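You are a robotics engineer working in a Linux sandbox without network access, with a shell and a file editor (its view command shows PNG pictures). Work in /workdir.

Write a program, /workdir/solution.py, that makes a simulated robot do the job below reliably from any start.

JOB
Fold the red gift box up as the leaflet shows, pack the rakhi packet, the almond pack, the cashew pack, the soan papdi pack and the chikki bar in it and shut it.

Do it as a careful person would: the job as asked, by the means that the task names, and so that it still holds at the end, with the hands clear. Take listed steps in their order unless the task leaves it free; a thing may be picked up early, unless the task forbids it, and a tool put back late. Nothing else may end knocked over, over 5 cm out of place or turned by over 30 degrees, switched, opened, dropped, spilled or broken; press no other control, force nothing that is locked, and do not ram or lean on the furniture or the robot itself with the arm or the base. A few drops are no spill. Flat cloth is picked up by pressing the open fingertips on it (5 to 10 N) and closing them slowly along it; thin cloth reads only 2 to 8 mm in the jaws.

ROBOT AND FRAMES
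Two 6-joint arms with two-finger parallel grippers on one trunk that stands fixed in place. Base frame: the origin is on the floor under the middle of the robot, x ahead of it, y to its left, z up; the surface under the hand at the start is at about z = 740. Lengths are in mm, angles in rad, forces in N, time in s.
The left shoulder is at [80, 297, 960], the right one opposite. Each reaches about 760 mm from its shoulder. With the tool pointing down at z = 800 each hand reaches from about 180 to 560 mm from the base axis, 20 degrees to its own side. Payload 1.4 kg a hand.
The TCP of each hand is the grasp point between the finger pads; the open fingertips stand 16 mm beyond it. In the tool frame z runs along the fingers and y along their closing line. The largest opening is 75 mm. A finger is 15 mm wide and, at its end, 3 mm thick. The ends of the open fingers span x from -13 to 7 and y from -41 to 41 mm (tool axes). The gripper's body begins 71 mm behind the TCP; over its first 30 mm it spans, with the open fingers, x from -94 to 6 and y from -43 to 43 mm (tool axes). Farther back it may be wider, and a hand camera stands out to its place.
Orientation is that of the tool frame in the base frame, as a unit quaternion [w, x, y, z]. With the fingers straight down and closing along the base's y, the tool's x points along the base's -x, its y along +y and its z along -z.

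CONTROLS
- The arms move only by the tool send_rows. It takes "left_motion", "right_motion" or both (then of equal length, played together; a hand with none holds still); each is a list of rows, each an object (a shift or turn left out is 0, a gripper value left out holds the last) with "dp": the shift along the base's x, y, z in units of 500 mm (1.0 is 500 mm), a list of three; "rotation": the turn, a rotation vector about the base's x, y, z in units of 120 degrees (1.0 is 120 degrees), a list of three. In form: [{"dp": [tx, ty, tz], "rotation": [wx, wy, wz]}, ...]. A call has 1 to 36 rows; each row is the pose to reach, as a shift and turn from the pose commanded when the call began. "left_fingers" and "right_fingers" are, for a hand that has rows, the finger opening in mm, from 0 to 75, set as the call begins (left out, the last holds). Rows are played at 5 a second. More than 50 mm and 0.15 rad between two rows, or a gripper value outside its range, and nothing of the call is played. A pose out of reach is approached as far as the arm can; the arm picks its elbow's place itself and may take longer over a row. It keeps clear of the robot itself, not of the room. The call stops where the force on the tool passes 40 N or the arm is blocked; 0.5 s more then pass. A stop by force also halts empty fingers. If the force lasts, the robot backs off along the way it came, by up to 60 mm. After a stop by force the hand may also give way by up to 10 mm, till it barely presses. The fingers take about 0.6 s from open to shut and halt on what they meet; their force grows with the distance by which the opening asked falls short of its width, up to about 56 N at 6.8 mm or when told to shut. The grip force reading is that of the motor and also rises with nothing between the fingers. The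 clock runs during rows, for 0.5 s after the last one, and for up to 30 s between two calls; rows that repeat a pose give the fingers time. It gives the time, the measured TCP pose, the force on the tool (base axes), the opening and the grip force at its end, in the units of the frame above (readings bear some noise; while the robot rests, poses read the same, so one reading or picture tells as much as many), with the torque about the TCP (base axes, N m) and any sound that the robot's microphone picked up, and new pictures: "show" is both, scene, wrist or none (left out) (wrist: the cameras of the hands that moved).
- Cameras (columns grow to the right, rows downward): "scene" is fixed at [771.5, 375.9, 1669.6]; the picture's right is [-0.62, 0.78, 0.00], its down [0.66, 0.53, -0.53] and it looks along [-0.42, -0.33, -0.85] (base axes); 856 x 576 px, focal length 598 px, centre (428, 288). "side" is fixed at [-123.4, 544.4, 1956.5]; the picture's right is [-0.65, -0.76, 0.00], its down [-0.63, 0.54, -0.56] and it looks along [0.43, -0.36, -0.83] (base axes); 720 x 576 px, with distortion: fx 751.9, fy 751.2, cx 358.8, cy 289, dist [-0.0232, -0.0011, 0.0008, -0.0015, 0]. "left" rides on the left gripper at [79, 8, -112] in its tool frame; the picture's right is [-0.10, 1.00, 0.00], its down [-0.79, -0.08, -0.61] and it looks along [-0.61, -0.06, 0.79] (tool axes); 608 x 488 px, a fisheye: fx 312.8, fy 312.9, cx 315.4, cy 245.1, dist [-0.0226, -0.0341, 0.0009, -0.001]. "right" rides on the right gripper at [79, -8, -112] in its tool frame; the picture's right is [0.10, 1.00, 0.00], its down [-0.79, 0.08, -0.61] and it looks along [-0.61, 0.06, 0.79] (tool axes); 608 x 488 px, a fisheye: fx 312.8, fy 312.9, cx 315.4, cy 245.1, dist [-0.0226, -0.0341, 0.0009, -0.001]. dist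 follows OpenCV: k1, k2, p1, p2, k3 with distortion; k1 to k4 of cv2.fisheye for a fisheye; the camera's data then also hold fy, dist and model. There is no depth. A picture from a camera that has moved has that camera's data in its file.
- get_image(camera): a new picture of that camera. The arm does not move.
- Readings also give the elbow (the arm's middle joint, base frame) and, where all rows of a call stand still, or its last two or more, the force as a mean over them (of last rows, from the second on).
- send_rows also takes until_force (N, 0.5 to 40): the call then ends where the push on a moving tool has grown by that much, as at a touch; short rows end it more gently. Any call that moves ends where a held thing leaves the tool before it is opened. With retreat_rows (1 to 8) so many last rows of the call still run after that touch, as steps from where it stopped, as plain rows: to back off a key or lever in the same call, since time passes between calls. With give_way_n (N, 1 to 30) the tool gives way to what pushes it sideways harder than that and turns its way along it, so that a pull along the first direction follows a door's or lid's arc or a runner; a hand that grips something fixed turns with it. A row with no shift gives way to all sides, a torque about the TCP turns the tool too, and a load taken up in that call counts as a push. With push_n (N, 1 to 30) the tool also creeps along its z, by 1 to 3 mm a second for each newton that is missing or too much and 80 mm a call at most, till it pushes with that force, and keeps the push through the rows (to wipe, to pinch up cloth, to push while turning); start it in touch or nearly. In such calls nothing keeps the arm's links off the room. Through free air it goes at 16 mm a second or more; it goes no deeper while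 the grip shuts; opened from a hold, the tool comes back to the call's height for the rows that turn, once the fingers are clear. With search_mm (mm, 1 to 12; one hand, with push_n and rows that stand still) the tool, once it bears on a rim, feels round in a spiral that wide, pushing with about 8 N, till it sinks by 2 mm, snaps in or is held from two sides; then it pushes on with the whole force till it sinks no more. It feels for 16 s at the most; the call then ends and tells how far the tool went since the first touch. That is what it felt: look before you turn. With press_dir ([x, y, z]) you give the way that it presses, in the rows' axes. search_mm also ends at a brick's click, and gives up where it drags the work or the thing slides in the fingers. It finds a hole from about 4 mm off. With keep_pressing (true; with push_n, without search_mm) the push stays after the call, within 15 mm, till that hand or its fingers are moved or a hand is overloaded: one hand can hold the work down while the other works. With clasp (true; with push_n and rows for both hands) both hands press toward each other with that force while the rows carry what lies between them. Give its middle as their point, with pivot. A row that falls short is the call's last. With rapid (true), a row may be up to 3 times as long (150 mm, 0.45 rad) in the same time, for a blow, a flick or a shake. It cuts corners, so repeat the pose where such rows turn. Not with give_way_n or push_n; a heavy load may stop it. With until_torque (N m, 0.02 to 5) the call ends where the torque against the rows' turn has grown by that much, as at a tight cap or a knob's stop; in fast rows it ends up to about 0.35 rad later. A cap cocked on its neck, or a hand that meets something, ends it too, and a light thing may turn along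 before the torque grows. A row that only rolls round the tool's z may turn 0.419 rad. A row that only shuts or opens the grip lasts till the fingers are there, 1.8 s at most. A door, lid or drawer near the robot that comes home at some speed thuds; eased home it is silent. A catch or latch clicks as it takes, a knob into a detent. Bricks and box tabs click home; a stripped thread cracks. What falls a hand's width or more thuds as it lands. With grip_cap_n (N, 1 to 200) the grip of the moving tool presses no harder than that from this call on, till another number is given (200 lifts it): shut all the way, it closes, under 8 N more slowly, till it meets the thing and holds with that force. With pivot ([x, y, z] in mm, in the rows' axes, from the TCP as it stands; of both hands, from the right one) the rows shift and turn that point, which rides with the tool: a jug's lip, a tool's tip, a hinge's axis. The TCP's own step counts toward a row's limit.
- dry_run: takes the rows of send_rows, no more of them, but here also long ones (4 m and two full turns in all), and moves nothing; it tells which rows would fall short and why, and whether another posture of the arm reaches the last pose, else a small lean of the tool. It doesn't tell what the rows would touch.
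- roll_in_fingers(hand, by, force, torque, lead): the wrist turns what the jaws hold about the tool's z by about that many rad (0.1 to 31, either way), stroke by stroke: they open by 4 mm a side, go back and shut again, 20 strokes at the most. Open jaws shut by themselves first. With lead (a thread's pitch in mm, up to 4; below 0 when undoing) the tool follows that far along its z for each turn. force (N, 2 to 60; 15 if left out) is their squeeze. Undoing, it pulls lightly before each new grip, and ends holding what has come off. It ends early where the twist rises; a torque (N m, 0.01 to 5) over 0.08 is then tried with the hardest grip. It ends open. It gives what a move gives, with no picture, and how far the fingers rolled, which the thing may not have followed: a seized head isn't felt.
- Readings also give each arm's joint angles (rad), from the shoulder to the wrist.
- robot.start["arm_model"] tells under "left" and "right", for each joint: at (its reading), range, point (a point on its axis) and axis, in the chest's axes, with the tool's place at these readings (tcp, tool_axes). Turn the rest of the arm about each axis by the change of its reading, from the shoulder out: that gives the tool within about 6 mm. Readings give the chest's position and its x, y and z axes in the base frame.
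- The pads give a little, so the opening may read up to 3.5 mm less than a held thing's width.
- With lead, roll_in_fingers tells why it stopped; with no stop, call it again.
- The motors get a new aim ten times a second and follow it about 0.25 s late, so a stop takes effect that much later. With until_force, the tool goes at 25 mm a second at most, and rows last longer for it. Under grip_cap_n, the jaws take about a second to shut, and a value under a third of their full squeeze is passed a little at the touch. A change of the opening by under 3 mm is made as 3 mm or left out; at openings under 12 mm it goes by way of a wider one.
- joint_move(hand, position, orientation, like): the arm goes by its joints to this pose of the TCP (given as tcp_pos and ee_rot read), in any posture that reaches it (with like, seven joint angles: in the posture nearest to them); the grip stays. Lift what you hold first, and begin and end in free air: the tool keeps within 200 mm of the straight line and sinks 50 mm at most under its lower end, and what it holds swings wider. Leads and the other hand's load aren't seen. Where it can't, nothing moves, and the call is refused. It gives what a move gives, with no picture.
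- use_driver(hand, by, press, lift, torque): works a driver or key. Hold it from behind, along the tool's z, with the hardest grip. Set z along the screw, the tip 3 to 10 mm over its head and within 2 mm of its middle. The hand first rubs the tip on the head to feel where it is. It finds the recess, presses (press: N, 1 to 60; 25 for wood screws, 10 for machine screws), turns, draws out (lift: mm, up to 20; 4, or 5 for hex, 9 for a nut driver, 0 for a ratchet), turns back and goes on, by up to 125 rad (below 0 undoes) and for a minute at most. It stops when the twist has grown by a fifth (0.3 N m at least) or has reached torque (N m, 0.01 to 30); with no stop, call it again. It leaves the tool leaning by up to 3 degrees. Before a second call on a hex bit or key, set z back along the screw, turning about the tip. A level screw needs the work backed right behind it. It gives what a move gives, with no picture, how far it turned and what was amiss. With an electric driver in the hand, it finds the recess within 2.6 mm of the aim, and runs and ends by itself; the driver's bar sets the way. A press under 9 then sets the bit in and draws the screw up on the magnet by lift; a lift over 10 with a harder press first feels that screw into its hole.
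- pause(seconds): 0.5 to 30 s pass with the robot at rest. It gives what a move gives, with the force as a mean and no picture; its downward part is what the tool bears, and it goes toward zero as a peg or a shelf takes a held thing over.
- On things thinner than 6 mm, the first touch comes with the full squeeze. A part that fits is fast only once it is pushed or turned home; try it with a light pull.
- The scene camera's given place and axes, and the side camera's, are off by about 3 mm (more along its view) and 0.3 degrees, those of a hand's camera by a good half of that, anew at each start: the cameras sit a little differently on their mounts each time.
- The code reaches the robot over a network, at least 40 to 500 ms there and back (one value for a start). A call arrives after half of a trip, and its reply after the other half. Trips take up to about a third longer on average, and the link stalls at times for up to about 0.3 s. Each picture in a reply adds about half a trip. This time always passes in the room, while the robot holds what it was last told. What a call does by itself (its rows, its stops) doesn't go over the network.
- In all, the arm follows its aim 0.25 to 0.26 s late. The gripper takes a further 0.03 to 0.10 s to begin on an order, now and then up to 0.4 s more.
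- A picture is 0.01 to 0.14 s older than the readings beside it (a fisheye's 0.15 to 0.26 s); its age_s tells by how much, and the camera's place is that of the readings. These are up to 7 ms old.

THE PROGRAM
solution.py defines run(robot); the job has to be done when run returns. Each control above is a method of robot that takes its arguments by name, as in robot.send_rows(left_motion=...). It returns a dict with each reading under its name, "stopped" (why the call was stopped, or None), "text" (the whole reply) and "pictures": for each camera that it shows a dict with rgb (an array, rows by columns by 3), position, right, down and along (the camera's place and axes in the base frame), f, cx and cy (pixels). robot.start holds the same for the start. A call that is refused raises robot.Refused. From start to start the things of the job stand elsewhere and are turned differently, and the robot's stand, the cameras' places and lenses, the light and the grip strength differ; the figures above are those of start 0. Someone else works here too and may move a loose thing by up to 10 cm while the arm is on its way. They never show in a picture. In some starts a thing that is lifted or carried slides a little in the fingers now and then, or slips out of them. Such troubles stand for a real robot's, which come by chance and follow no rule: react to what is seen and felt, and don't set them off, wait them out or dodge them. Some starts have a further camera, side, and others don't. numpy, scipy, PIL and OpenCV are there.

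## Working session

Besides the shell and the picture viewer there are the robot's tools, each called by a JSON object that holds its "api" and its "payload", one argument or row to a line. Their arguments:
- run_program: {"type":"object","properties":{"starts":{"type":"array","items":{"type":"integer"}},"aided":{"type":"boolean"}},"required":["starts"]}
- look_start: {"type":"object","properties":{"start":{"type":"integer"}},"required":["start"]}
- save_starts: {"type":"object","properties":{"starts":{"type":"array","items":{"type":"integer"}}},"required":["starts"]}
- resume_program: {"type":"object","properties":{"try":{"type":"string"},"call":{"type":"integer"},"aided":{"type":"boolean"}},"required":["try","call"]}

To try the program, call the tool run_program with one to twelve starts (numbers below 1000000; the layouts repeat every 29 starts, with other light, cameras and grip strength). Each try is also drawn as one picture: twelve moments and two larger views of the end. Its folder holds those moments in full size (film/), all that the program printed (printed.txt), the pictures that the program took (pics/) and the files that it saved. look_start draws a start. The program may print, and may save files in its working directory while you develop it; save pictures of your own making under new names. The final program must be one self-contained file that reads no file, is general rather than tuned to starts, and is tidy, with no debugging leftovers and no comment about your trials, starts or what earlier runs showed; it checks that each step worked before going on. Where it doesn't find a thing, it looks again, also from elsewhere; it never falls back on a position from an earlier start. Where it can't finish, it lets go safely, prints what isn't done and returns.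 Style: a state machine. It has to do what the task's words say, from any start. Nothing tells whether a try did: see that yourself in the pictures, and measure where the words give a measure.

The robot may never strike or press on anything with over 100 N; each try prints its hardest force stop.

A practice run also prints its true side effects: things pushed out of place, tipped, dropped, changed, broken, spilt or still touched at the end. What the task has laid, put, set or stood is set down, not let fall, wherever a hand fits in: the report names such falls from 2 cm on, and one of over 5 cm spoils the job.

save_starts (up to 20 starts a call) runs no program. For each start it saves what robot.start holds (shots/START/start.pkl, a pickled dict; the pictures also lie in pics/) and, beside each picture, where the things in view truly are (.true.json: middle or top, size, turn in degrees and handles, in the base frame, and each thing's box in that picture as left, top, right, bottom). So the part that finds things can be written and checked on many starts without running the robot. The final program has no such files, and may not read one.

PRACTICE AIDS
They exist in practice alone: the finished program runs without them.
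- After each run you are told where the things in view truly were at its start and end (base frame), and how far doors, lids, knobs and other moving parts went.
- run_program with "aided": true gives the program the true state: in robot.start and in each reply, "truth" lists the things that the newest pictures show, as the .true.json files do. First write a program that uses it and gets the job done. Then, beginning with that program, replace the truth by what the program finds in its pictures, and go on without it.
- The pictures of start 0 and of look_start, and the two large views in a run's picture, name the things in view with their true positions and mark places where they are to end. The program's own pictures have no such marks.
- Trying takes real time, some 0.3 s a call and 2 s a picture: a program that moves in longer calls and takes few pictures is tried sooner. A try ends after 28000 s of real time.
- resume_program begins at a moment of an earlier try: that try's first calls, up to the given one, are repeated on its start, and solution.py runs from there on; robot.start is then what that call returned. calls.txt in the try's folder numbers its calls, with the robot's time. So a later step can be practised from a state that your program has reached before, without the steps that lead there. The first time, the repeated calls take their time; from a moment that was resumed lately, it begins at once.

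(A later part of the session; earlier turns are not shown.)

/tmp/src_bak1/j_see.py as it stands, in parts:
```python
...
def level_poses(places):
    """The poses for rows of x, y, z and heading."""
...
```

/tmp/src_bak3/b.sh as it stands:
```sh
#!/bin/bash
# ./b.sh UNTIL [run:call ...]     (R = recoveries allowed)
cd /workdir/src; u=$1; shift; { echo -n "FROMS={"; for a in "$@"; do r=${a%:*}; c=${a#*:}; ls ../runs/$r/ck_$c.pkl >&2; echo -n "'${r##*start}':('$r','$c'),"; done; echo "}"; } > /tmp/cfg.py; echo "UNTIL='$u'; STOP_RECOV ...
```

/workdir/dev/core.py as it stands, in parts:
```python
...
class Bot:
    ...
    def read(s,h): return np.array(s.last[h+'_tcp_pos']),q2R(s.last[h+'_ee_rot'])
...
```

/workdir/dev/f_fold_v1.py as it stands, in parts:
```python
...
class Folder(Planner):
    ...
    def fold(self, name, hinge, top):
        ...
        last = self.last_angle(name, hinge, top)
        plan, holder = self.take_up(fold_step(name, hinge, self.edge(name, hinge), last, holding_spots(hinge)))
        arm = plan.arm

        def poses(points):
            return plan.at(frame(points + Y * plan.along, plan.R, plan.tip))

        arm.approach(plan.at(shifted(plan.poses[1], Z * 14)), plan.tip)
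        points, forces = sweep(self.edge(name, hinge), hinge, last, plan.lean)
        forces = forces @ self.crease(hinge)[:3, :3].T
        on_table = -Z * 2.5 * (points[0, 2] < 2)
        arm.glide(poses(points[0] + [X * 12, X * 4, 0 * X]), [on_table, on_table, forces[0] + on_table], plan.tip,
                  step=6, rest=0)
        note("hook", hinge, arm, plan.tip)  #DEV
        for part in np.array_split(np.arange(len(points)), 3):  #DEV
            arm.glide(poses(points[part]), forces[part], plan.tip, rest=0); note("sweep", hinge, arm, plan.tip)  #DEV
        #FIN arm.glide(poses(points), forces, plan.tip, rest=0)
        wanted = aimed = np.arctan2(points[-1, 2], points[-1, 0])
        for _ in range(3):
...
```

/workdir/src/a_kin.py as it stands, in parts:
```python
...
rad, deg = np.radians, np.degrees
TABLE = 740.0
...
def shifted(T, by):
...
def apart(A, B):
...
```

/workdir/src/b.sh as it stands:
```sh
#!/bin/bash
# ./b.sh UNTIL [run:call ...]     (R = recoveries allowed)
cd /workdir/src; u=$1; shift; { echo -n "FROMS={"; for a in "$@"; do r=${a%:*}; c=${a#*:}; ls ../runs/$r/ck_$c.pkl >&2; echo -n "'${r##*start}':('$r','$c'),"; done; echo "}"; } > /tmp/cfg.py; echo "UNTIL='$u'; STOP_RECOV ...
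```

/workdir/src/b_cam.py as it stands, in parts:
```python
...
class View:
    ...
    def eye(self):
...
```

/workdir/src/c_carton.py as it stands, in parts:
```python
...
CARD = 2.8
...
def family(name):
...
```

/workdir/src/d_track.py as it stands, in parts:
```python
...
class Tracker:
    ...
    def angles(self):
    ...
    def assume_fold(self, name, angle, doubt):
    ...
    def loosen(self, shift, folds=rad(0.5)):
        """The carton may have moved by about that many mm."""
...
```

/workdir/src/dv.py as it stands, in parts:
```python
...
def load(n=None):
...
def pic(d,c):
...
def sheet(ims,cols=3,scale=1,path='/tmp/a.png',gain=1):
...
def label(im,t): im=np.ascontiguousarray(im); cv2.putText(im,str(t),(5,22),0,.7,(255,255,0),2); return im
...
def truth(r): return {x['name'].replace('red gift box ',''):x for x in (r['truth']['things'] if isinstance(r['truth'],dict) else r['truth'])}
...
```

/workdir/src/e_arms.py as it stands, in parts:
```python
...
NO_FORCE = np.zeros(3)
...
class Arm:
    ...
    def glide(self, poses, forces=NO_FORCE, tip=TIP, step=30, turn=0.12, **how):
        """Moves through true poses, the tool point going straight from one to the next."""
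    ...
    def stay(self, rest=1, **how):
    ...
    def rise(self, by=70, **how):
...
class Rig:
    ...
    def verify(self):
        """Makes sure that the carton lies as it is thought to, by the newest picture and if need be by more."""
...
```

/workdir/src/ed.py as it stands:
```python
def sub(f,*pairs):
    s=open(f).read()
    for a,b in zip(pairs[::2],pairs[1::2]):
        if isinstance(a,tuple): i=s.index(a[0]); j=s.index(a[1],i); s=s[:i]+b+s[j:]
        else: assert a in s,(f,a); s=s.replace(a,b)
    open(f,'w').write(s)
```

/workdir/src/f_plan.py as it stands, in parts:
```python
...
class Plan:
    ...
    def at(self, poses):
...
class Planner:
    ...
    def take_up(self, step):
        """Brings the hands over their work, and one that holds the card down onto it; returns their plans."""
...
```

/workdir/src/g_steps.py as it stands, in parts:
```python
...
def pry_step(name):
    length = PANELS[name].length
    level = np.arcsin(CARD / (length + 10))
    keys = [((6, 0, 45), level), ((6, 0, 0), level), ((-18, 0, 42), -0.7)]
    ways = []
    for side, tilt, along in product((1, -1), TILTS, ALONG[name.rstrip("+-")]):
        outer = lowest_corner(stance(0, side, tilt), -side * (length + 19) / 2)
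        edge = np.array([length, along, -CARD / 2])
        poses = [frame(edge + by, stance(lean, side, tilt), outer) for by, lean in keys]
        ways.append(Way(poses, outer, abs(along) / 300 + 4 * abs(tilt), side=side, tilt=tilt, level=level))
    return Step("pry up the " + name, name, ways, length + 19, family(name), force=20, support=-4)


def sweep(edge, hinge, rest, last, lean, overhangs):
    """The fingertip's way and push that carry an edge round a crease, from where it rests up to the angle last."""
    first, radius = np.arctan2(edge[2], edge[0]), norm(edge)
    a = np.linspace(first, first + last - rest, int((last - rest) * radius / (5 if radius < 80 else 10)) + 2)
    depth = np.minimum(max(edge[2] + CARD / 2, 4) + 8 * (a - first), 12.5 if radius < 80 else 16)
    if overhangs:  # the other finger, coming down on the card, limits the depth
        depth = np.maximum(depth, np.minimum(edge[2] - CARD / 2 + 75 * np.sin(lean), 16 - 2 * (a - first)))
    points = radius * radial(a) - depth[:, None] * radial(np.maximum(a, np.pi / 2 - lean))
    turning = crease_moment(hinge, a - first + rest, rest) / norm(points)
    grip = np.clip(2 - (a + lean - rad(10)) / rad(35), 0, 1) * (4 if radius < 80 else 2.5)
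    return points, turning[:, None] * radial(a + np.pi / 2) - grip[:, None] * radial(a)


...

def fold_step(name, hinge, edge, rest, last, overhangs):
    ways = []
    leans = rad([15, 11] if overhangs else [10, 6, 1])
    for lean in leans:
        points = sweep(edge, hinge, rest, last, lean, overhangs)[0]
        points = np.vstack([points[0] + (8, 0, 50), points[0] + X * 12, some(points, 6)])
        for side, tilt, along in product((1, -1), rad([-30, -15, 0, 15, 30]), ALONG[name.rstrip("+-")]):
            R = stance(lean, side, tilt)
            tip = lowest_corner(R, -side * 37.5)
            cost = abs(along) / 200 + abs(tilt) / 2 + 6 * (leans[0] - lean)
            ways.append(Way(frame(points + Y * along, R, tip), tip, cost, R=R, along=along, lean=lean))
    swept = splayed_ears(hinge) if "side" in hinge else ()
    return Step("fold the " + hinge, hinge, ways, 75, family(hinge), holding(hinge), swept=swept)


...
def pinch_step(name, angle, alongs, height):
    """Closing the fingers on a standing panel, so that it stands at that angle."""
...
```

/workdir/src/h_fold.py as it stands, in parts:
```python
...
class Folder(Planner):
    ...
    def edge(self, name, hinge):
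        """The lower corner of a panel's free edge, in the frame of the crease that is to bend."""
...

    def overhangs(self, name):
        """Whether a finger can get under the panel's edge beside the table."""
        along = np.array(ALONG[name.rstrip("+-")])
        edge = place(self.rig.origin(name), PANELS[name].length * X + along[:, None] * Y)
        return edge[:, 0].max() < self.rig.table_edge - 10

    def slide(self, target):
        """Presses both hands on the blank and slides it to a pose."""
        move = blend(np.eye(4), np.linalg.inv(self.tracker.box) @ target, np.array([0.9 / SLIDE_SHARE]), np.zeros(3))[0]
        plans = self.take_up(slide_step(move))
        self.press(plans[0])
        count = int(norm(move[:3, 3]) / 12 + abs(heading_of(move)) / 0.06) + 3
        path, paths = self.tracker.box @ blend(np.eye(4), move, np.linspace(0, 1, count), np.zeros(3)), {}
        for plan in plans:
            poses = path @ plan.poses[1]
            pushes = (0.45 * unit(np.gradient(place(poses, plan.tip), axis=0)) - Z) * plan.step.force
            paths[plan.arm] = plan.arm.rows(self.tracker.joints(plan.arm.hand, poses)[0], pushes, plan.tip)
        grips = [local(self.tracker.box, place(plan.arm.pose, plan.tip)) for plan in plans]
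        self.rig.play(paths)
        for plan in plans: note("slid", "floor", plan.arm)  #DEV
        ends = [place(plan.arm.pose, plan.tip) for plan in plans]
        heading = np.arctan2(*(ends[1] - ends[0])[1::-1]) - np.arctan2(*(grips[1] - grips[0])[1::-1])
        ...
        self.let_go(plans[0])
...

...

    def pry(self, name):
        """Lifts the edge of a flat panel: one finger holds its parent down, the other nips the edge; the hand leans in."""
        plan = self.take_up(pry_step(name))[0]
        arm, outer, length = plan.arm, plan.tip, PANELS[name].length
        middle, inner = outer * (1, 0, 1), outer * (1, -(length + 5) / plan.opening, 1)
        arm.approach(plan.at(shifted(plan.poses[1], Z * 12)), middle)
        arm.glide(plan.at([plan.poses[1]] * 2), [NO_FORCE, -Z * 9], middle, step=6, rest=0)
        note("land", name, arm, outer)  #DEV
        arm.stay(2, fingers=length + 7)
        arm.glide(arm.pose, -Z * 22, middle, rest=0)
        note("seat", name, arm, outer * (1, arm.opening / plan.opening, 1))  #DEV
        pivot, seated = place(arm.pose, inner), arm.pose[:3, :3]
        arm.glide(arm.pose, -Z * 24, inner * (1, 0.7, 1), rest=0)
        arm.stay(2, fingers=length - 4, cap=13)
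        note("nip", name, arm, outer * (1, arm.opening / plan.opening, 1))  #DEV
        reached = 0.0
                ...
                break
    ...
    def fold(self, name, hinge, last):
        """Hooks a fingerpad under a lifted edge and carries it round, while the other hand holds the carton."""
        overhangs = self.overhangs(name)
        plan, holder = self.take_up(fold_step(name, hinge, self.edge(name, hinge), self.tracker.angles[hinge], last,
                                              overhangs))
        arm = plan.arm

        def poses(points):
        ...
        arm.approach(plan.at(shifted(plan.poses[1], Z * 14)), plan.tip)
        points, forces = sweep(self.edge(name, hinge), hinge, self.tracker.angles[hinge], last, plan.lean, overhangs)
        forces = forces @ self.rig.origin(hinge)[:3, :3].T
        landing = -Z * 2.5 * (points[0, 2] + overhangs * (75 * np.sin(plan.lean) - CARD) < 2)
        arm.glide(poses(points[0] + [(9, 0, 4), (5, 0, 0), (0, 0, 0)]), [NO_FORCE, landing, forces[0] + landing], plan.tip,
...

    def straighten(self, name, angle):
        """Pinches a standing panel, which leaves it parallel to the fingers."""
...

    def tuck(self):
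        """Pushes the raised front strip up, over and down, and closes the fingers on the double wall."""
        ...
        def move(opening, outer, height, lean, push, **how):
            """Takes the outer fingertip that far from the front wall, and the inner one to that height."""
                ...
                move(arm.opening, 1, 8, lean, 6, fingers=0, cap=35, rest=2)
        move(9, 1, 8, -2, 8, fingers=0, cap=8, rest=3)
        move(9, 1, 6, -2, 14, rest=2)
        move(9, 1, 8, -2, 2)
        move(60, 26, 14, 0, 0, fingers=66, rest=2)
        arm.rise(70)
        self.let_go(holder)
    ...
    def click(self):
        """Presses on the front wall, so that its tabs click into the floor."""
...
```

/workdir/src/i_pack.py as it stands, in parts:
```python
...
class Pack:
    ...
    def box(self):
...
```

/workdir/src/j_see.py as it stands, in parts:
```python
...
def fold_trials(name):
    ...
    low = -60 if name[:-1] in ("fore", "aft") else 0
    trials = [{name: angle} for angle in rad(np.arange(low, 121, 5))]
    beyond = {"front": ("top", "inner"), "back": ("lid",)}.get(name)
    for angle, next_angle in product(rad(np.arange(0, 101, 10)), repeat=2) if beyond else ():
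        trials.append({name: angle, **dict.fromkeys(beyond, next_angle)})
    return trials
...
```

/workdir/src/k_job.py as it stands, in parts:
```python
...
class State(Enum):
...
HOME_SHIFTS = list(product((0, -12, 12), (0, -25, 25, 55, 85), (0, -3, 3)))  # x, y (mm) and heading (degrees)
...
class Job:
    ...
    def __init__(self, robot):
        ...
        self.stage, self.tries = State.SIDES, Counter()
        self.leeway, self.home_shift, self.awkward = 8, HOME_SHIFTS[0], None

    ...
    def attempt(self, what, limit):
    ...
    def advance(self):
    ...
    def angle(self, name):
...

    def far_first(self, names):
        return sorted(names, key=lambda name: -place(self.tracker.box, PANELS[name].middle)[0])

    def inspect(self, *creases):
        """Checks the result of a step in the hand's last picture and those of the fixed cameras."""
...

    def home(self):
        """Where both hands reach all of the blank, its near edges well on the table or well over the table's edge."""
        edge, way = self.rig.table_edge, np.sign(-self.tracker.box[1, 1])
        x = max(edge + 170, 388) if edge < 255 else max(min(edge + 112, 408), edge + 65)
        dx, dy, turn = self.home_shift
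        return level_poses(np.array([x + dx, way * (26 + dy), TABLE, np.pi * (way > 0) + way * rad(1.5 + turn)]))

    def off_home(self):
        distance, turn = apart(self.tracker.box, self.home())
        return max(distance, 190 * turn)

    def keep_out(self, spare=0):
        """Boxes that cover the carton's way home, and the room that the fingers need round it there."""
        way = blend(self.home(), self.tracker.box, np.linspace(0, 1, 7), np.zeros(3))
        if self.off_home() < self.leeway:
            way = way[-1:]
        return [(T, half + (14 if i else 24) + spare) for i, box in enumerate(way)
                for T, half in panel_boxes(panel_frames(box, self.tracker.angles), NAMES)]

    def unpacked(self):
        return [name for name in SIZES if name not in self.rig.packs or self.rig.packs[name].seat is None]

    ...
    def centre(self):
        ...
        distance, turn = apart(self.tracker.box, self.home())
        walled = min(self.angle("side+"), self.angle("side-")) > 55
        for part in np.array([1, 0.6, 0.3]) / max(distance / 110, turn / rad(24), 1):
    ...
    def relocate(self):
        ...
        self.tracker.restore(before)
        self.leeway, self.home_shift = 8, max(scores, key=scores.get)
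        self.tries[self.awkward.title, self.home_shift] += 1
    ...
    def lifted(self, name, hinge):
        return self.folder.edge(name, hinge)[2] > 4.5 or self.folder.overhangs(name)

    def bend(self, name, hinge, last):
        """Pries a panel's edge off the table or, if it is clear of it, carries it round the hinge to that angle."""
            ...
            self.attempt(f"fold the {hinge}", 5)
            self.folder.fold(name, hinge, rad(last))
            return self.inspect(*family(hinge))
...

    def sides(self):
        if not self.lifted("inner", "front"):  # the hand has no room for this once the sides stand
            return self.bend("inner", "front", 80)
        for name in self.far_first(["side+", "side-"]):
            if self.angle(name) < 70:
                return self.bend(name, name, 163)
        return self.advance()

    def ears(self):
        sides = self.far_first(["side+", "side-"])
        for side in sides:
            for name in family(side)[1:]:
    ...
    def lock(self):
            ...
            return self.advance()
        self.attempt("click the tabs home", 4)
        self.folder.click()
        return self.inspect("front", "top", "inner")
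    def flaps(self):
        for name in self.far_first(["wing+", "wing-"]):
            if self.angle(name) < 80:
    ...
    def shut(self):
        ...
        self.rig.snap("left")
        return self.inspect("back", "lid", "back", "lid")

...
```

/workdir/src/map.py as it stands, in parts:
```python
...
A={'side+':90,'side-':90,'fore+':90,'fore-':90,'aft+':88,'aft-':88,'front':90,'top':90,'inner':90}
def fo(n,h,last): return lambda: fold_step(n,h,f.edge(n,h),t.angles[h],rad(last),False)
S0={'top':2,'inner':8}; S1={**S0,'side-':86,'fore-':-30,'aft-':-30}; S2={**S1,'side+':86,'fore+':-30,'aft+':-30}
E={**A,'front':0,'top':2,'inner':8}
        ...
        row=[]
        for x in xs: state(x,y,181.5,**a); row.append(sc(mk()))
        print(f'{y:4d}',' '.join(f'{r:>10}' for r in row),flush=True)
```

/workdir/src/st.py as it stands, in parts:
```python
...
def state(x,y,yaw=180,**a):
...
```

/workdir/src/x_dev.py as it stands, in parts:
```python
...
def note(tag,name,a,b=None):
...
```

```bash
cd /workdir/runs; grep -E " click \[|HEARD" 054_start31/out.txt | cut -c1-220; cat ../src/dv.py | head -45; ls 054_start31; grep -iE "front wall|wall top|inner wall|tab" 054_start31/*.txt | grep -v out.txt | cut -c1-250 | head -8
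```

```text
288 HEARD stopped in row 2 (left hand): the held thing left the tool; the commanded pose is now the measured one
308   click [-2.6 -0.1 48. ] aim [-4.   0.  55.1] w 0.0 g 40.0 F [-0. -0. 29.] tr 77 0.16 front=90 top=70 inner=108 side+=89 fore+=90 side-=88 fore-=90 [396.0, 2.0, 741.0] -176.0 
316   click [ 0.3  3.6 47.5] aim [-4.   0.  55.1] w 0.0 g 39.6 F [-0.  1. 29.] tr 77 0.16 front=90 top=70 inner=108 side+=89 fore+=90 side-=88 fore-=90 [396.0, 3.0, 742.0] -176.0 
323   click [ 0.3  2.9 47.6] aim [-4.   0.  55.1] w 0.0 g 39.2 F [-0.  0. 28.] tr 75 0.16 front=90 top=70 inner=108 side+=89 fore+=90 side-=88 fore-=90 [396.0, 3.0, 742.0] -176.0 
330   click [-3.5  1.6 48.6] aim [-4.   0.  55.1] w 0.0 g 39.2 F [-0. -1. 29.] tr 76 0.16 front=90 top=70 inner=107 side+=89 fore+=90 side-=88 fore-=90 [396.0, 3.0, 742.0] -176.0 
# offline helpers
import sys,glob,pickle,time; sys.path.insert(0,'/workdir/src')
from d_track import *
from PIL import Image
np.set_printoptions(precision=1,suppress=True,linewidth=220)
def rundir(n):
    if '_' in str(n): a,b=n.split('_'); return f'/workdir/runs/{int(a):03d}_start{b}'
    return sorted(glob.glob(f'/workdir/runs/{int(n):03d}_*'))[0] if n is not None else sorted(glob.glob('/workdir/runs/*'))[-1]
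def load(n=None):
    L=[]
    with open(rundir(n)+'/log.pkl','rb') as f:
        while True:
            try: L.append(pickle.load(f))
            except EOFError: return L
def pic(d,c):
    p=dict(d['pictures'][c])
    if p['rgb'].ndim<3: p['rgb']=cv2.imdecode(p['rgb'],1)
    return p
def sheet(ims,cols=3,scale=1,path='/tmp/a.png',gain=1):
    h=max(i.shape[0] for i in ims); w=max(i.shape[1] for i in ims)
    ims=[np.pad(i,((0,h-i.shape[0]),(0,w-i.shape[1]),(0,0))) for i in ims]; ims+=[ims[0]*0]*(-len(ims)%cols)
    g=np.vstack([np.hstack(ims[i:i+cols]) for i in range(0,len(ims),cols)])
    g=np.clip(g*float(gain),0,255).astype('u1')
    Image.fromarray(cv2.resize(g,None,fx=scale,fy=scale,interpolation=cv2.INTER_AREA)).save(path)
def label(im,t): im=np.ascontiguousarray(im); cv2.putText(im,str(t),(5,22),0,.7,(255,255,0),2); return im
TN={'front':'front wall','top':'wall top','inner':'inner wall','back':'back wall','lid':'lid','flap':'lid flap'}
for s,w in(('+','right'),('-','left')): TN.update({'side'+s:w+' side','fore'+s:w+' front ear','aft'+s:w+' back ear','wing'+s:w+' lid wing'})
def truth(r): return {x['name'].replace('red gift box ',''):x for x in (r['truth']['things'] if isinstance(r['truth'],dict) else r['truth'])}
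def tang(r): t=truth(r); return {k:t[v]['now'] for k,v in TN.items() if v in t and 'now' in t[v]}
def overlay(view,tr=None,scale=1):
    im=cv2.resize(view.rgb,None,fx=scale,fy=scale,interpolation=cv2.INTER_CUBIC)
    if hasattr(view,'fit'):
        panel,px,n,off,found=view.fit
        for p,m,o,f in zip(px,n,off,found): cv2.circle(im,tuple(np.round((p*scale-.5)*16).astype(int)),20,(0,255,0) if f and abs(o)<1.5 else (255,255,0) if f else (0,120,255),-1,cv2.LINE_AA,4)
    return im
import json
def shot(n):
    s=pickle.load(open(f'/workdir/shots/{n}/start.pkl','rb')); T={}
    for f in glob.glob(f'/workdir/shots/{n}/pics/*.true.json'): T.update({t['name']:t for t in json.load(open(f))['things']})
    return s,T
def ortho(view,x0=100,x1=900,y0=-750,y1=650,res=2,z=740):
    X_,Y_=np.meshgrid(np.arange(x1,x0,-res),np.arange(y1,y0,-res),indexing='ij'); px=view.project(np.stack([X_,Y_,0*X_+z],-1).astype(float))
    return (view.sample(px)*view.shows(px,1)[...,None]).astype('u1')
calls.txt
ck_100.pkl
ck_115.pkl
ck_128.pkl
ck_13.pkl
ck_143.pkl
ck_156.pkl
ck_170.pkl
ck_184.pkl
ck_196.pkl
ck_208.pkl
ck_222.pkl
ck_234.pkl
ck_244.pkl
ck_256.pkl
ck_261.pkl
ck_267.pkl
ck_279.pkl
ck_29.pkl
ck_301.pkl
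ck_311.pkl
ck_319.pkl
ck_32.pkl
ck_326.pkl
ck_333.pkl
ck_46.pkl
ck_55.pkl
ck_64.pkl
ck_73.pkl
ck_8.pkl
ck_86.pkl
film
film.png
log.pkl
out.txt
pics
printed.txt
solution.py
054_start31/printed.txt:Giving up: could not click the tabs home
054_start31/printed.txt:Not done: locking the front wall, folding the wings and the flap, folding the back wall, shutting the lid, packing the rakhi packet, packing the almond pack, packing the cashew pack, packing the soan papdi pack, packing the ch
```

```bash
cd /workdir/src; cat > /tmp/v.py <<'E'
from dv import *
L=load('54_31'); ims=[]
for d in L:
    if 296<=d['n']<=326 and 'left' in d['pictures']:
        im=pic(d,'left')['rgb']; ims.append(label(im,d['n']))
        if d['n']>300:
            t=truth(d); print(d['n'],{k:(v['centre'],v.get('now')) for k,v in t.items() if k in('inner wall','wall top','front wall','red gift box','right front ear','left front ear')})
sheet(ims[:4],2,gain=1.3)
E
./pp /tmp/v.py | cut -c1-330 | head -3
```

```text
304 {'red gift box': ([396.0, 2.0, 741.0], None), 'wall top': ([391.0, 86.0, 796.0], 69.6), 'inner wall': ([391.0, 82.0, 771.0], 108.7), 'front wall': ([391.0, 89.0, 768.0], 89.8), 'right front ear': ([319.0, 81.0, 768.0], 89.6), 'left front ear': ([464.0, 90.0, 769.0], 89.6)}
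305 {'red gift box': ([396.0, 2.0, 741.0], None), 'wall top': ([391.0, 86.0, 796.0], 69.6), 'inner wall': ([391.0, 82.0, 771.0], 108.7), 'front wall': ([391.0, 89.0, 768.0], 89.8), 'right front ear': ([319.0, 81.0, 768.0], 89.6), 'left front ear': ([464.0, 90.0, 769.0], 89.6)}
309 {'red gift box': ([396.0, 2.0, 742.0], None), 'wall top': ([391.0, 86.0, 796.0], 69.9), 'inner wall': ([391.0, 82.0, 771.0], 108.3), 'front wall': ([391.0, 89.0, 768.0], 89.8), 'left front ear': ([464.0, 90.0, 769.0], 89.6), 'right front ear': ([319.0, 81.0, 768.0], 89.6)}
```

View /tmp/a.png

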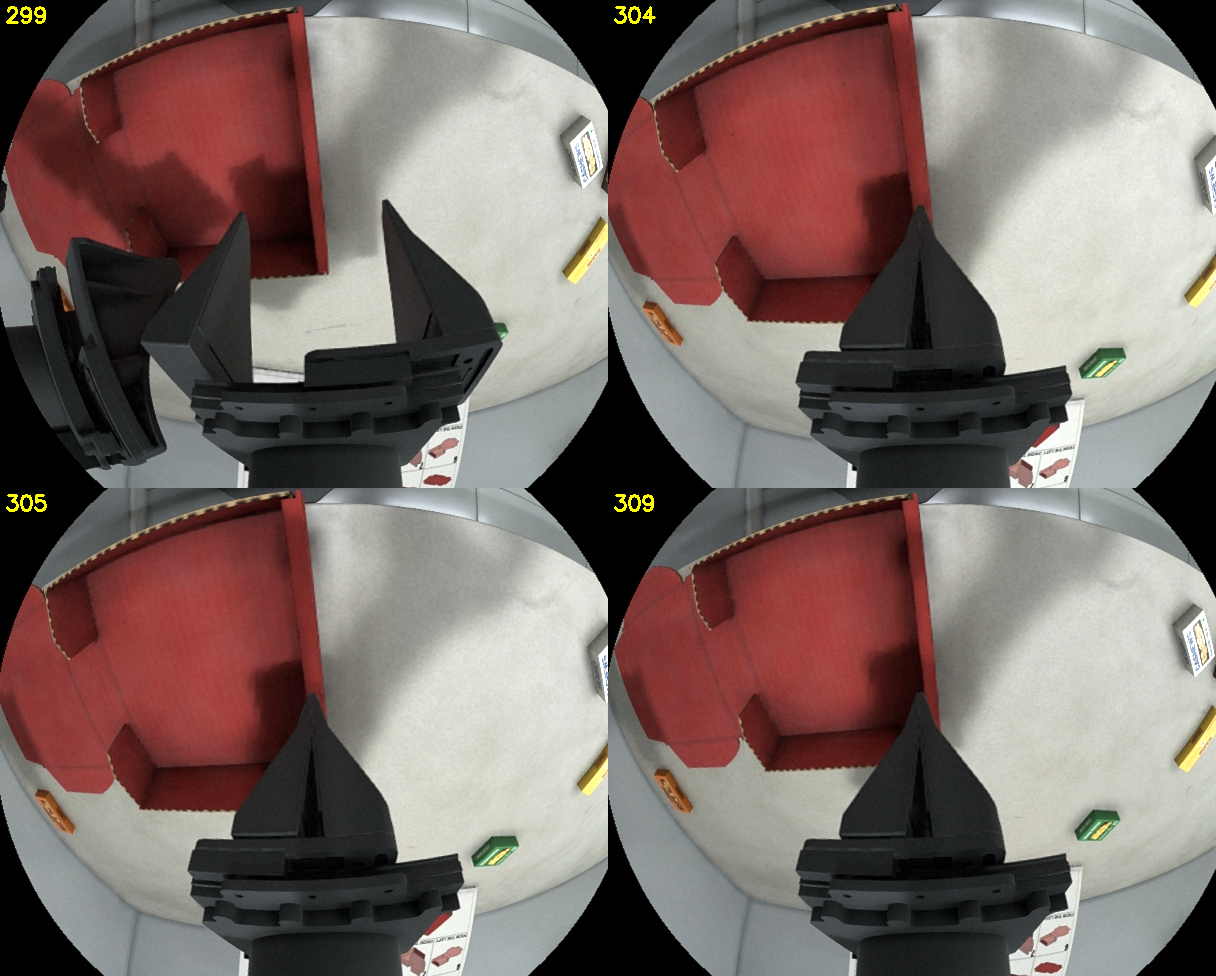

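```bash
cd /workdir/runs; for d in 051_start29 054_start30 054_start34 054_start36 054_start40; do echo $d; grep -E "  down .*front=|  click \[|HEARD" $d/out.txt | tail -n +4 | head -11 | sed -E 's/aim \[[^]]*\]//; s/side.*//; s/ +/ /g' | cut -c1-120; done
```

```text
051_start29
217 down [-33.3 1.3 5.9] w 35.4 g 2.0 F [0. 0. 6.] tr 18 0.03 front=90 top=98 inner=51 
218 down [-11.9 0.9 6. ] w 20.2 g 22.6 F [-0. -2. 2.] tr 8 0.03 front=90 top=80 inner=86 
219 down [-12.6 1.4 5.1] w 10.9 g 31.8 F [7. 3. 6.] tr 15 0.03 front=90 top=70 inner=111 
220 down [-8.1 0.9 11.5] w 12.6 g 36.6 F [8. 2. 7.] tr 22 0.06 front=90 top=73 inner=107 
221 HEARD heard: click, click
221 down [-6.2 -0.2 -2.4] w 9.8 g 5.3 F [-2. -3. 3.] tr 9 0.01 front=90 top=81 inner=99 
222 down [-5.5 0. -4.3] w 9.8 g 5.1 F [-1. -3. 13.] tr 33 0.06 front=90 top=81 inner=99 
223 down [-6.6 0.7 -1.2] w 8.8 g 31.1 F [-0. 0. -3.] tr 10 0.01 front=90 top=81 inner=100 
224 down [-34.8 -0.8 11.8] w 66.4 g 0.0 F [-2. -2. -1.] tr 5 0.01 front=90 top=80 inner=99 
054_start30
343 down [-36. 0.5 7.5] w 35.4 g 1.1 F [1. 1. 6.] tr 22 0.05 front=89 top=97 inner=50 
344 down [-13.6 -0.3 8.5] w 18.4 g 26.5 F [2. 2. 2.] tr 11 0.04 front=90 top=78 inner=88 
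345 down [-15. 0.3 7.6] w 10.4 g 29.6 F [ 3. -3. 7.] tr 20 0.05 front=90 top=70 inner=110 
346 HEARD heard: click, click
346 down [-8.9 -0.6 6.1] w 9.4 g 5.5 F [-2. -2. 7.] tr 20 0.03 front=90 top=80 inner=101 
347 down [-8.2 -0.5 -4.7] w 9.5 g 6.2 F [-0. -0. 13.] tr 40 0.09 front=90 top=82 inner=99 
348 down [-9.4 0.8 -1. ] w 9.4 g 6.0 F [ 1. -1. -5.] tr 9 0.00 front=90 top=82 inner=99 
349 down [-36.1 -0.3 11.1] w 66.0 g 0.2 F [-1. -2. -2.] tr 6 0.01 front=90 top=81 inner=98 
054_start34
203 down [-33.7 0.9 2.6] w 34.6 g 2.6 F [0. 1. 4.] tr 17 0.03 front=89 top=97 inner=53 
204 down [-11. 0.2 2. ] w 17.2 g 13.2 F [-1. -4. 1.] tr 7 0.03 front=89 top=75 inner=96 
205 down [-12.2 1.1 2.2] w 9.6 g 33.0 F [7. 4. 4.] tr 15 0.05 front=90 top=73 inner=107 
206 down [-6.4 -0.7 -0.1] w 9.6 g 4.6 F [-1. -1. 4.] tr 12 0.02 front=90 top=78 inner=102 
207 down [-6.8 -0.1 -1.7] w 9.6 g 4.9 F [ 1. -0. 15.] tr 37 0.06 front=90 top=79 inner=101 
208 down [-7.6 0.9 0.1] w 9.6 g 4.6 F [ 0. -0. -2.] tr 6 0.01 front=90 top=79 inner=101 
209 down [-34.6 1.1 11. ] w 66.3 g 0.0 F [-1. -2. -2.] tr 5 0.01 front=90 top=79 inner=100 
217 HEARD heard: click, click
217 click [-1.8 -0.2 49.3] w 0.0 g 41.2 F [ 0. -1. 28.] tr 72 0.11 front=90 top=87 inner=92 
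054_start36
219 down [-35.3 -1.4 11.5] w 34.6 g 2.2 F [-0. 0. 6.] tr 22 0.03 front=89 top=97 inner=48 
220 down [-14.3 -2. 10.6] w 19.8 g 25.2 F [ 1. -1. 3.] tr 9 0.04 front=89 top=85 inner=79 
221 down [-16.8 -1.1 9.8] w 12.7 g 27.2 F [4. 3. 6.] tr 20 0.05 front=90 top=68 inner=108 
222 down [-10.6 -1.3 10.6] w 13.5 g 38.2 F [8. 4. 6.] tr 22 0.05 front=90 top=79 inner=102 
223 HEARD heard: click, click
223 HEARD stopped in row 6 (left hand): the held thing left the tool; the commanded pose is now the measured one
224 down [-8.2 -1.8 -3.1] w 9.1 g 8.8 F [-1. -2. 7.] tr 19 0.04 front=90 top=83 inner=98 
225 down [-8.1 -1.8 -3.7] w 9.1 g 9.6 F [ 0. 1. 13.] tr 37 0.06 front=90 top=83 inner=98 
226 down [-8.1 -0.8 -1.6] w 9.1 g 9.4 F [ 1. 1. -1.] tr 9 0.00 front=90 top=83 inner=98 
227 down [-33. 0.2 11.2] w 65.5 g 0.0 F [-2. -1. -0.] tr 6 0.01 front=90 top=82 inner=97 
054_start40
220 down [-34.4 -1.8 14.2] w 33.4 g 2.1 F [0. 1. 7.] tr 20 0.02 front=90 top=98 inner=48 
221 down [-13.2 -2.4 12.9] w 17.9 g 24.8 F [ 1. -1. 5.] tr 5 0.02 front=90 top=78 inner=89 
222 down [-17.1 -1.8 12.7] w 16.5 g 26.3 F [7. 4. 8.] tr 18 0.05 front=90 top=72 inner=98 
223 down [-11. -2.3 12.3] w 14.6 g 36.1 F [8. 2. 7.] tr 22 0.04 front=90 top=76 inner=104 
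224 HEARD heard: click, click
224 HEARD stopped in row 6 (left hand): the held thing left the tool; the commanded pose is now the measured one
225 down [-8.4 -2.1 -0.7] w 9.8 g 4.6 F [1. 1. 7.] tr 19 0.03 front=90 top=83 inner=97 
226 down [-7.9 -2.3 -1.2] w 9.8 g 4.5 F [ 0. 0. 15.] tr 36 0.05 front=90 top=83 inner=97 
227 down [-8.5 -1.1 0.6] w 9.8 g 3.5 F [-0. -0. -2.] tr 7 0.00 front=90 top=83 inner=97 
228 down [-35.7 -1.3 12.1] w 65.9 g 0.0 F [-1. -1. -2.] tr 5 0.01 front=90 top=83 inner=96 
```

```bash
cd /workdir/src; cat > /tmp/e.py <<'E'
from ed import sub
sub('g_steps.py','''def sweep(edge, hinge, rest, last, lean, overhangs):''','''def sweep(edge, hinge, rest, last, lean):''',
'''    if overhangs:  # the other finger, coming down on the card, limits the depth
        depth = np.maximum(depth, np.minimum(edge[2] - CARD / 2 + 75 * np.sin(lean), 16 - 2 * (a - first)))
''','',
'''def fold_step(name, hinge, edge, rest, last, overhangs):
    ways = []
    leans = rad([15, 11] if overhangs else [10, 6, 1])
''','''def fold_step(name, hinge, edge, rest, last):
    ways, leans = [], rad([10, 6, 1])
''','sweep(edge, hinge, rest, last, lean, overhangs)[0]','sweep(edge, hinge, rest, last, lean)[0]',
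'force=20, support=-4)','force=20, support=-length - 6)')
sub('h_fold.py',('    def overhangs(','    def slide('),'',
'''        overhangs = self.overhangs(name)
        plan, holder = self.take_up(fold_step(name, hinge, self.edge(name, hinge), self.tracker.angles[hinge], last,
                                              overhangs))
''','''        plan, holder = self.take_up(fold_step(name, hinge, self.edge(name, hinge), self.tracker.angles[hinge], last))
''','last, plan.lean, overhangs)','last, plan.lean)',
'(points[0, 2] + overhangs * (75 * np.sin(plan.lean) - CARD) < 2)','(points[0, 2] < 2)')
sub('map.py','rad(last),False)','rad(last))','state(x,y,181.5,**a)','state(x,y,float(sys.argv[4]) if len(sys.argv)>4 else 181.5,**a)')
s=open('map.py').read().replace('-30','-39').replace("'side-':86","'side-':76").replace("'side+':86","'side+':80"); open('map.py','w').write(s)
E
./pp /tmp/e.py; ./b.sh END; for h in 177 181 185 189; do echo == $h; python3 map.py e-,a-,e+,a+ "[385,405]" "[0,15,30]" $h | paste - - - - | sed 's/  */ /g'; done
```

```text
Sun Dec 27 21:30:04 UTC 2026
== 177
e- x= [385, 405]	 0 l0.2/1.6 l-0.3/1.6	 15 l0.3/1.6 l-0.2/1.6	 30 l0.5/1.6 l-0.0/1.6
a- x= [385, 405]	 0 r0.1/1.5 r-0.1/1.5	 15 r-0.1/1.5 r-0.3/1.5	 30 - -
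e+ x= [385, 405]	 0 l0.3/1.6 l0.5/1.6	 15 l0.6/1.6 l0.7/1.6	 30 l0.9/1.6 l1.0/1.6
a+ x= [385, 405]	 0 r-1.3/1.5 r-0.1/1.5	 15 - -	 30 - -
== 181
e- x= [385, 405]	 0 l0.2/1.6 l-0.0/1.6	 15 l0.2/1.6 l0.1/1.6	 30 l0.3/1.6 l0.2/1.6
a- x= [385, 405]	 0 r0.1/1.5 r0.1/1.5	 15 r-0.1/1.5 r-0.1/1.5	 30 r-0.2/1.5 r-0.2/1.5
e+ x= [385, 405]	 0 l-0.3/1.6 l-0.2/1.6	 15 l0.0/1.6 l0.2/1.6	 30 l0.3/1.6 l0.4/1.6
a+ x= [385, 405]	 0 r0.4/1.5 r0.5/1.5	 15 r0.1/1.5 r0.2/1.5	 30 r-0.2/1.5 r-0.0/1.5
== 185
e- x= [385, 405]	 0 l-0.5/1.6 l-0.5/1.6	 15 l0.1/1.6 l0.2/1.6	 30 l0.3/1.6 l0.2/1.6
a- x= [385, 405]	 0 r0.3/1.5 r-0.2/1.5	 15 r0.2/1.5 r-0.3/1.5	 30 r0.0/1.5 r-0.4/1.5
e+ x= [385, 405]	 0 - -	 15 l-0.9/1.6 l-0.5/1.6	 30 l-0.6/1.6 l-0.2/1.6
a+ x= [385, 405]	 0 r0.7/1.5 r0.7/1.4	 15 r0.7/1.5 r0.7/1.5	 30 r0.4/1.5 r0.5/1.5
== 189
e- x= [385, 405]	 0 - -	 15 - -	 30 l-0.5/1.6 l-0.5/1.6
a- x= [385, 405]	 0 r0.0/1.5 r-0.4/1.5	 15 r-0.1/1.5 r-0.5/1.5	 30 r-0.2/1.5 r-0.6/1.5
e+ x= [385, 405]	 0 - -	 15 - -	 30 - -
a+ x= [385, 405]	 0 r1.0/1.4 r1.0/1.4	 15 r0.9/1.5 r1.0/1.4	 30 r0.7/1.5 r0.8/1.5
```

```bash
cd /workdir/src; cat > /tmp/e.py <<'E'
from ed import sub
sub('k_job.py',
'self.leeway, self.home_shift, self.awkward = 8, HOME_SHIFTS[0], None','self.home_shift, self.reached, self.awkward = HOME_SHIFTS[0], np.eye(4), None',
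('    def far_first(','    def inspect('),'''    def near_and_far(self, kind):
        """The two sides or wings, the one next to the robot first."""
        return [kind + sign for sign in ("+-" if self.tracker.box[0, 0] < 0 else "-+")]

''',
('    def home(','    def keep_out('),'''    def home(self):
        """Where the hands can do the next step.

        For a near panel to be pried up, its crease lies on the table, and its edge either well on it or well beyond it.
        """
        edge, way = self.rig.table_edge, np.sign(-self.tracker.box[1, 1])
        side, wing = self.near_and_far("side")[0], self.near_and_far("wing")[0]
        if self.angle(side) < 70 or (self.stage is State.FLAPS and not self.lifted(wing, wing)):
            x = max(400, edge + (174 if edge < 256 else 114))
        else:
            x = max(388, edge + 62)
        dx, dy, turn = self.home_shift
        return level_poses(np.array([x + dx, way * (22 + dy), TABLE, np.pi * (way > 0) + way * rad(2 + turn)]))

    def at_home(self):
        """Whether the carton is close to its home, or has not strayed far since it was."""
        distance, turn = apart(self.tracker.box, self.home())
        leeway = 28 if np.allclose(self.reached, self.home()) else 7 + self.tries["slide the carton within reach"]
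        return max(distance, 190 * turn) < leeway

''',
'        if self.off_home() < self.leeway:\n            way','        if self.at_home():\n            way',
('        if self.off_home() < self.leeway:\n            self.leeway','        distance, turn = apart(self.tracker.box, self.home())\n        walled'),'''        if self.at_home():
            self.reached, self.tries["slide the carton within reach"] = self.home(), 0
            return self.stage
        self.attempt("slide the carton within reach", 12)
        self.reached = np.eye(4)
''','walled = min(','walled = max(',
'self.leeway, self.home_shift = 8, max(scores, key=scores.get)','self.home_shift, self.reached = max(scores, key=scores.get), np.eye(4)',
' > 4.5 or self.folder.overhangs(name)',' > 4.5',
('    def sides(','    def ears('),'''    def sides(self):
        sides, wing = self.near_and_far("side"), self.near_and_far("wing")[0]
        for name, hinge in ("inner", "front"), (wing, wing):  # later on, the hand has no room or no support for this
            if self.angle(sides[0]) < 70 and not self.lifted(name, hinge):
                return self.pry(name)
        for name in sides:
            if self.angle(name) < 70:
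                return self.bend(name, name, 163)
        return self.advance()

''',
('    def bend(','    def sides('),'''    def pry(self, name):
        self.attempt(f"pry up the {name}", 7)
        self.folder.pry(name)
        self.rig.verify()
        return State.CLEAR

    def bend(self, name, hinge, last):
        """Pries a panel's edge off the table or, if it is clear of it, carries it round the hinge to that angle."""
        if not self.lifted(name, hinge):
            return self.pry(name)
        self.attempt(f"fold the {hinge}", 5)
        self.folder.fold(name, hinge, rad(last))
        return self.inspect(*family(hinge))

''',
'sides = self.far_first(["side+", "side-"])','sides = self.near_and_far("side")[::-1]',
'for name in self.far_first(["wing+", "wing-"]):','for name in self.near_and_far("wing"):',
'''        self.attempt("click the tabs home", 4)
        self.folder.click()''','''        self.attempt("click the tabs home", 5)
        if self.tries["click the tabs home"] > 1:
            self.folder.straighten("front", np.pi / 2, push=14)
        self.folder.click()''',
'self.inspect("back", "lid", "back", "lid")','self.inspect(*["back", "lid", "flap"] * 2)')
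sub('h_fold.py',
('    def straighten(','    def tuck('),'''    def straighten(self, name, angle, push=0):
        """Pinches a standing panel, which leaves it parallel to the fingers; with a push, they slide down it."""
        plan = self.take_up(pinch_step(name, angle, (-22, 0, 22), 12))[0]
        arm = plan.arm
        arm.glide(plan.at(plan.poses[1]), tip=plan.tip, step=15, rest=0)
        arm.stay(6 if push else 4, fingers=0, cap=8 if push else 12)
        note("pinch", name, arm, plan.tip)  #DEV
        if push:
            arm.glide([shifted(arm.goal, -Z * 6)] * 2, [-Z * push, NO_FORCE], plan.tip, step=3, rest=0)
            note("pushed", name, arm, plan.tip)  #DEV
        arm.stay(1, fingers=30)
        self.tracker.loosen(3)
        self.tracker.assume_fold(name, angle - rad(2), rad(4))
        arm.rise(75, look=True)

''',
'''        move(9, 1, 8, -2, 8, fingers=0, cap=8, rest=3)
''','''        move(9, 1, 8, -2, 8, fingers=0, cap=8, rest=3)
        if arm.squeeze > 16:  # only in a light grip can the inner wall slide down
            move(9, 1, 8, -2, 2, fingers=13, rest=1)
            move(9, 1, 8, -2, 6, fingers=0, cap=8, rest=5)
''')
sub('j_see.py','''    trials = [{name: angle} for angle in rad(np.arange(low, 121, 5))]
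''','''    trials = [{name: angle} for angle in rad(np.arange(low, 121, 5))]
    if "side" in name:
        trials += [{name: angle, **dict.fromkeys(family(name)[1:], 0.0)} for angle in rad(np.arange(0, 71, 5))]
''')
E
./pp /tmp/e.py; ./b.sh END; cat ma.sh; timeout 550 ./ma.sh 4 20 12 2>&1 | tail -12 | cut -c1-260
```

```text
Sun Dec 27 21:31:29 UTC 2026
#!/bin/bash
# mock on many layouts; prints a digest
cd /workdir/src; echo ${@:-$(seq 0 28)} | tr ' ' '\n' | OMP_NUM_THREADS=1 OPENBLAS_NUM_THREADS=1 xargs -P2 -I{} sh -c 'python3 mock.py {} > /tmp/m/p{}.txt 2>&1'
for n in ${@:-$(seq 0 28)}; do python3 digest.py /tmp/m/$n/out.txt $n; grep -A30 Traceback /tmp/m/p$n.txt | tail -4; done
4 w-488 e338 ^Cl slide slide pI pW+ pS+ fS+ dragl pS- fS- EARS sS- sS+ FRONT fW+ pW- [OOR fold the wing-] [relocate (12, 0, -3) 1.36] dragl fW- pF fF fB drawRl! drawRl ^Rl ^Al ^Cl ^Sl drawKr ^Kr shut OK 722
20 w-540 e288 ^Kr ^Cl ^Al ^Sl slide slide slide pI pW- pS- fS- dragr pS+ fS+ e+ a+ e- a- sS+ sS- FRONT fW- pW+ fW+ pF fF fB ^Rl ^Al ^Cl ^Sl ^Kr shut OK 749
12 w-440 e238 ^Kr slide pI pW+ pS+ fS+ dragl pS- fS- EARS sS- sS+ FRONT fW+ pW- fW- pF fF fB [OOR shut the lid] [relocate (0, 55, 3) 1.25] dragl ^Rl ^Al ^Cl ^Sl ^Kr shut OK 676
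```

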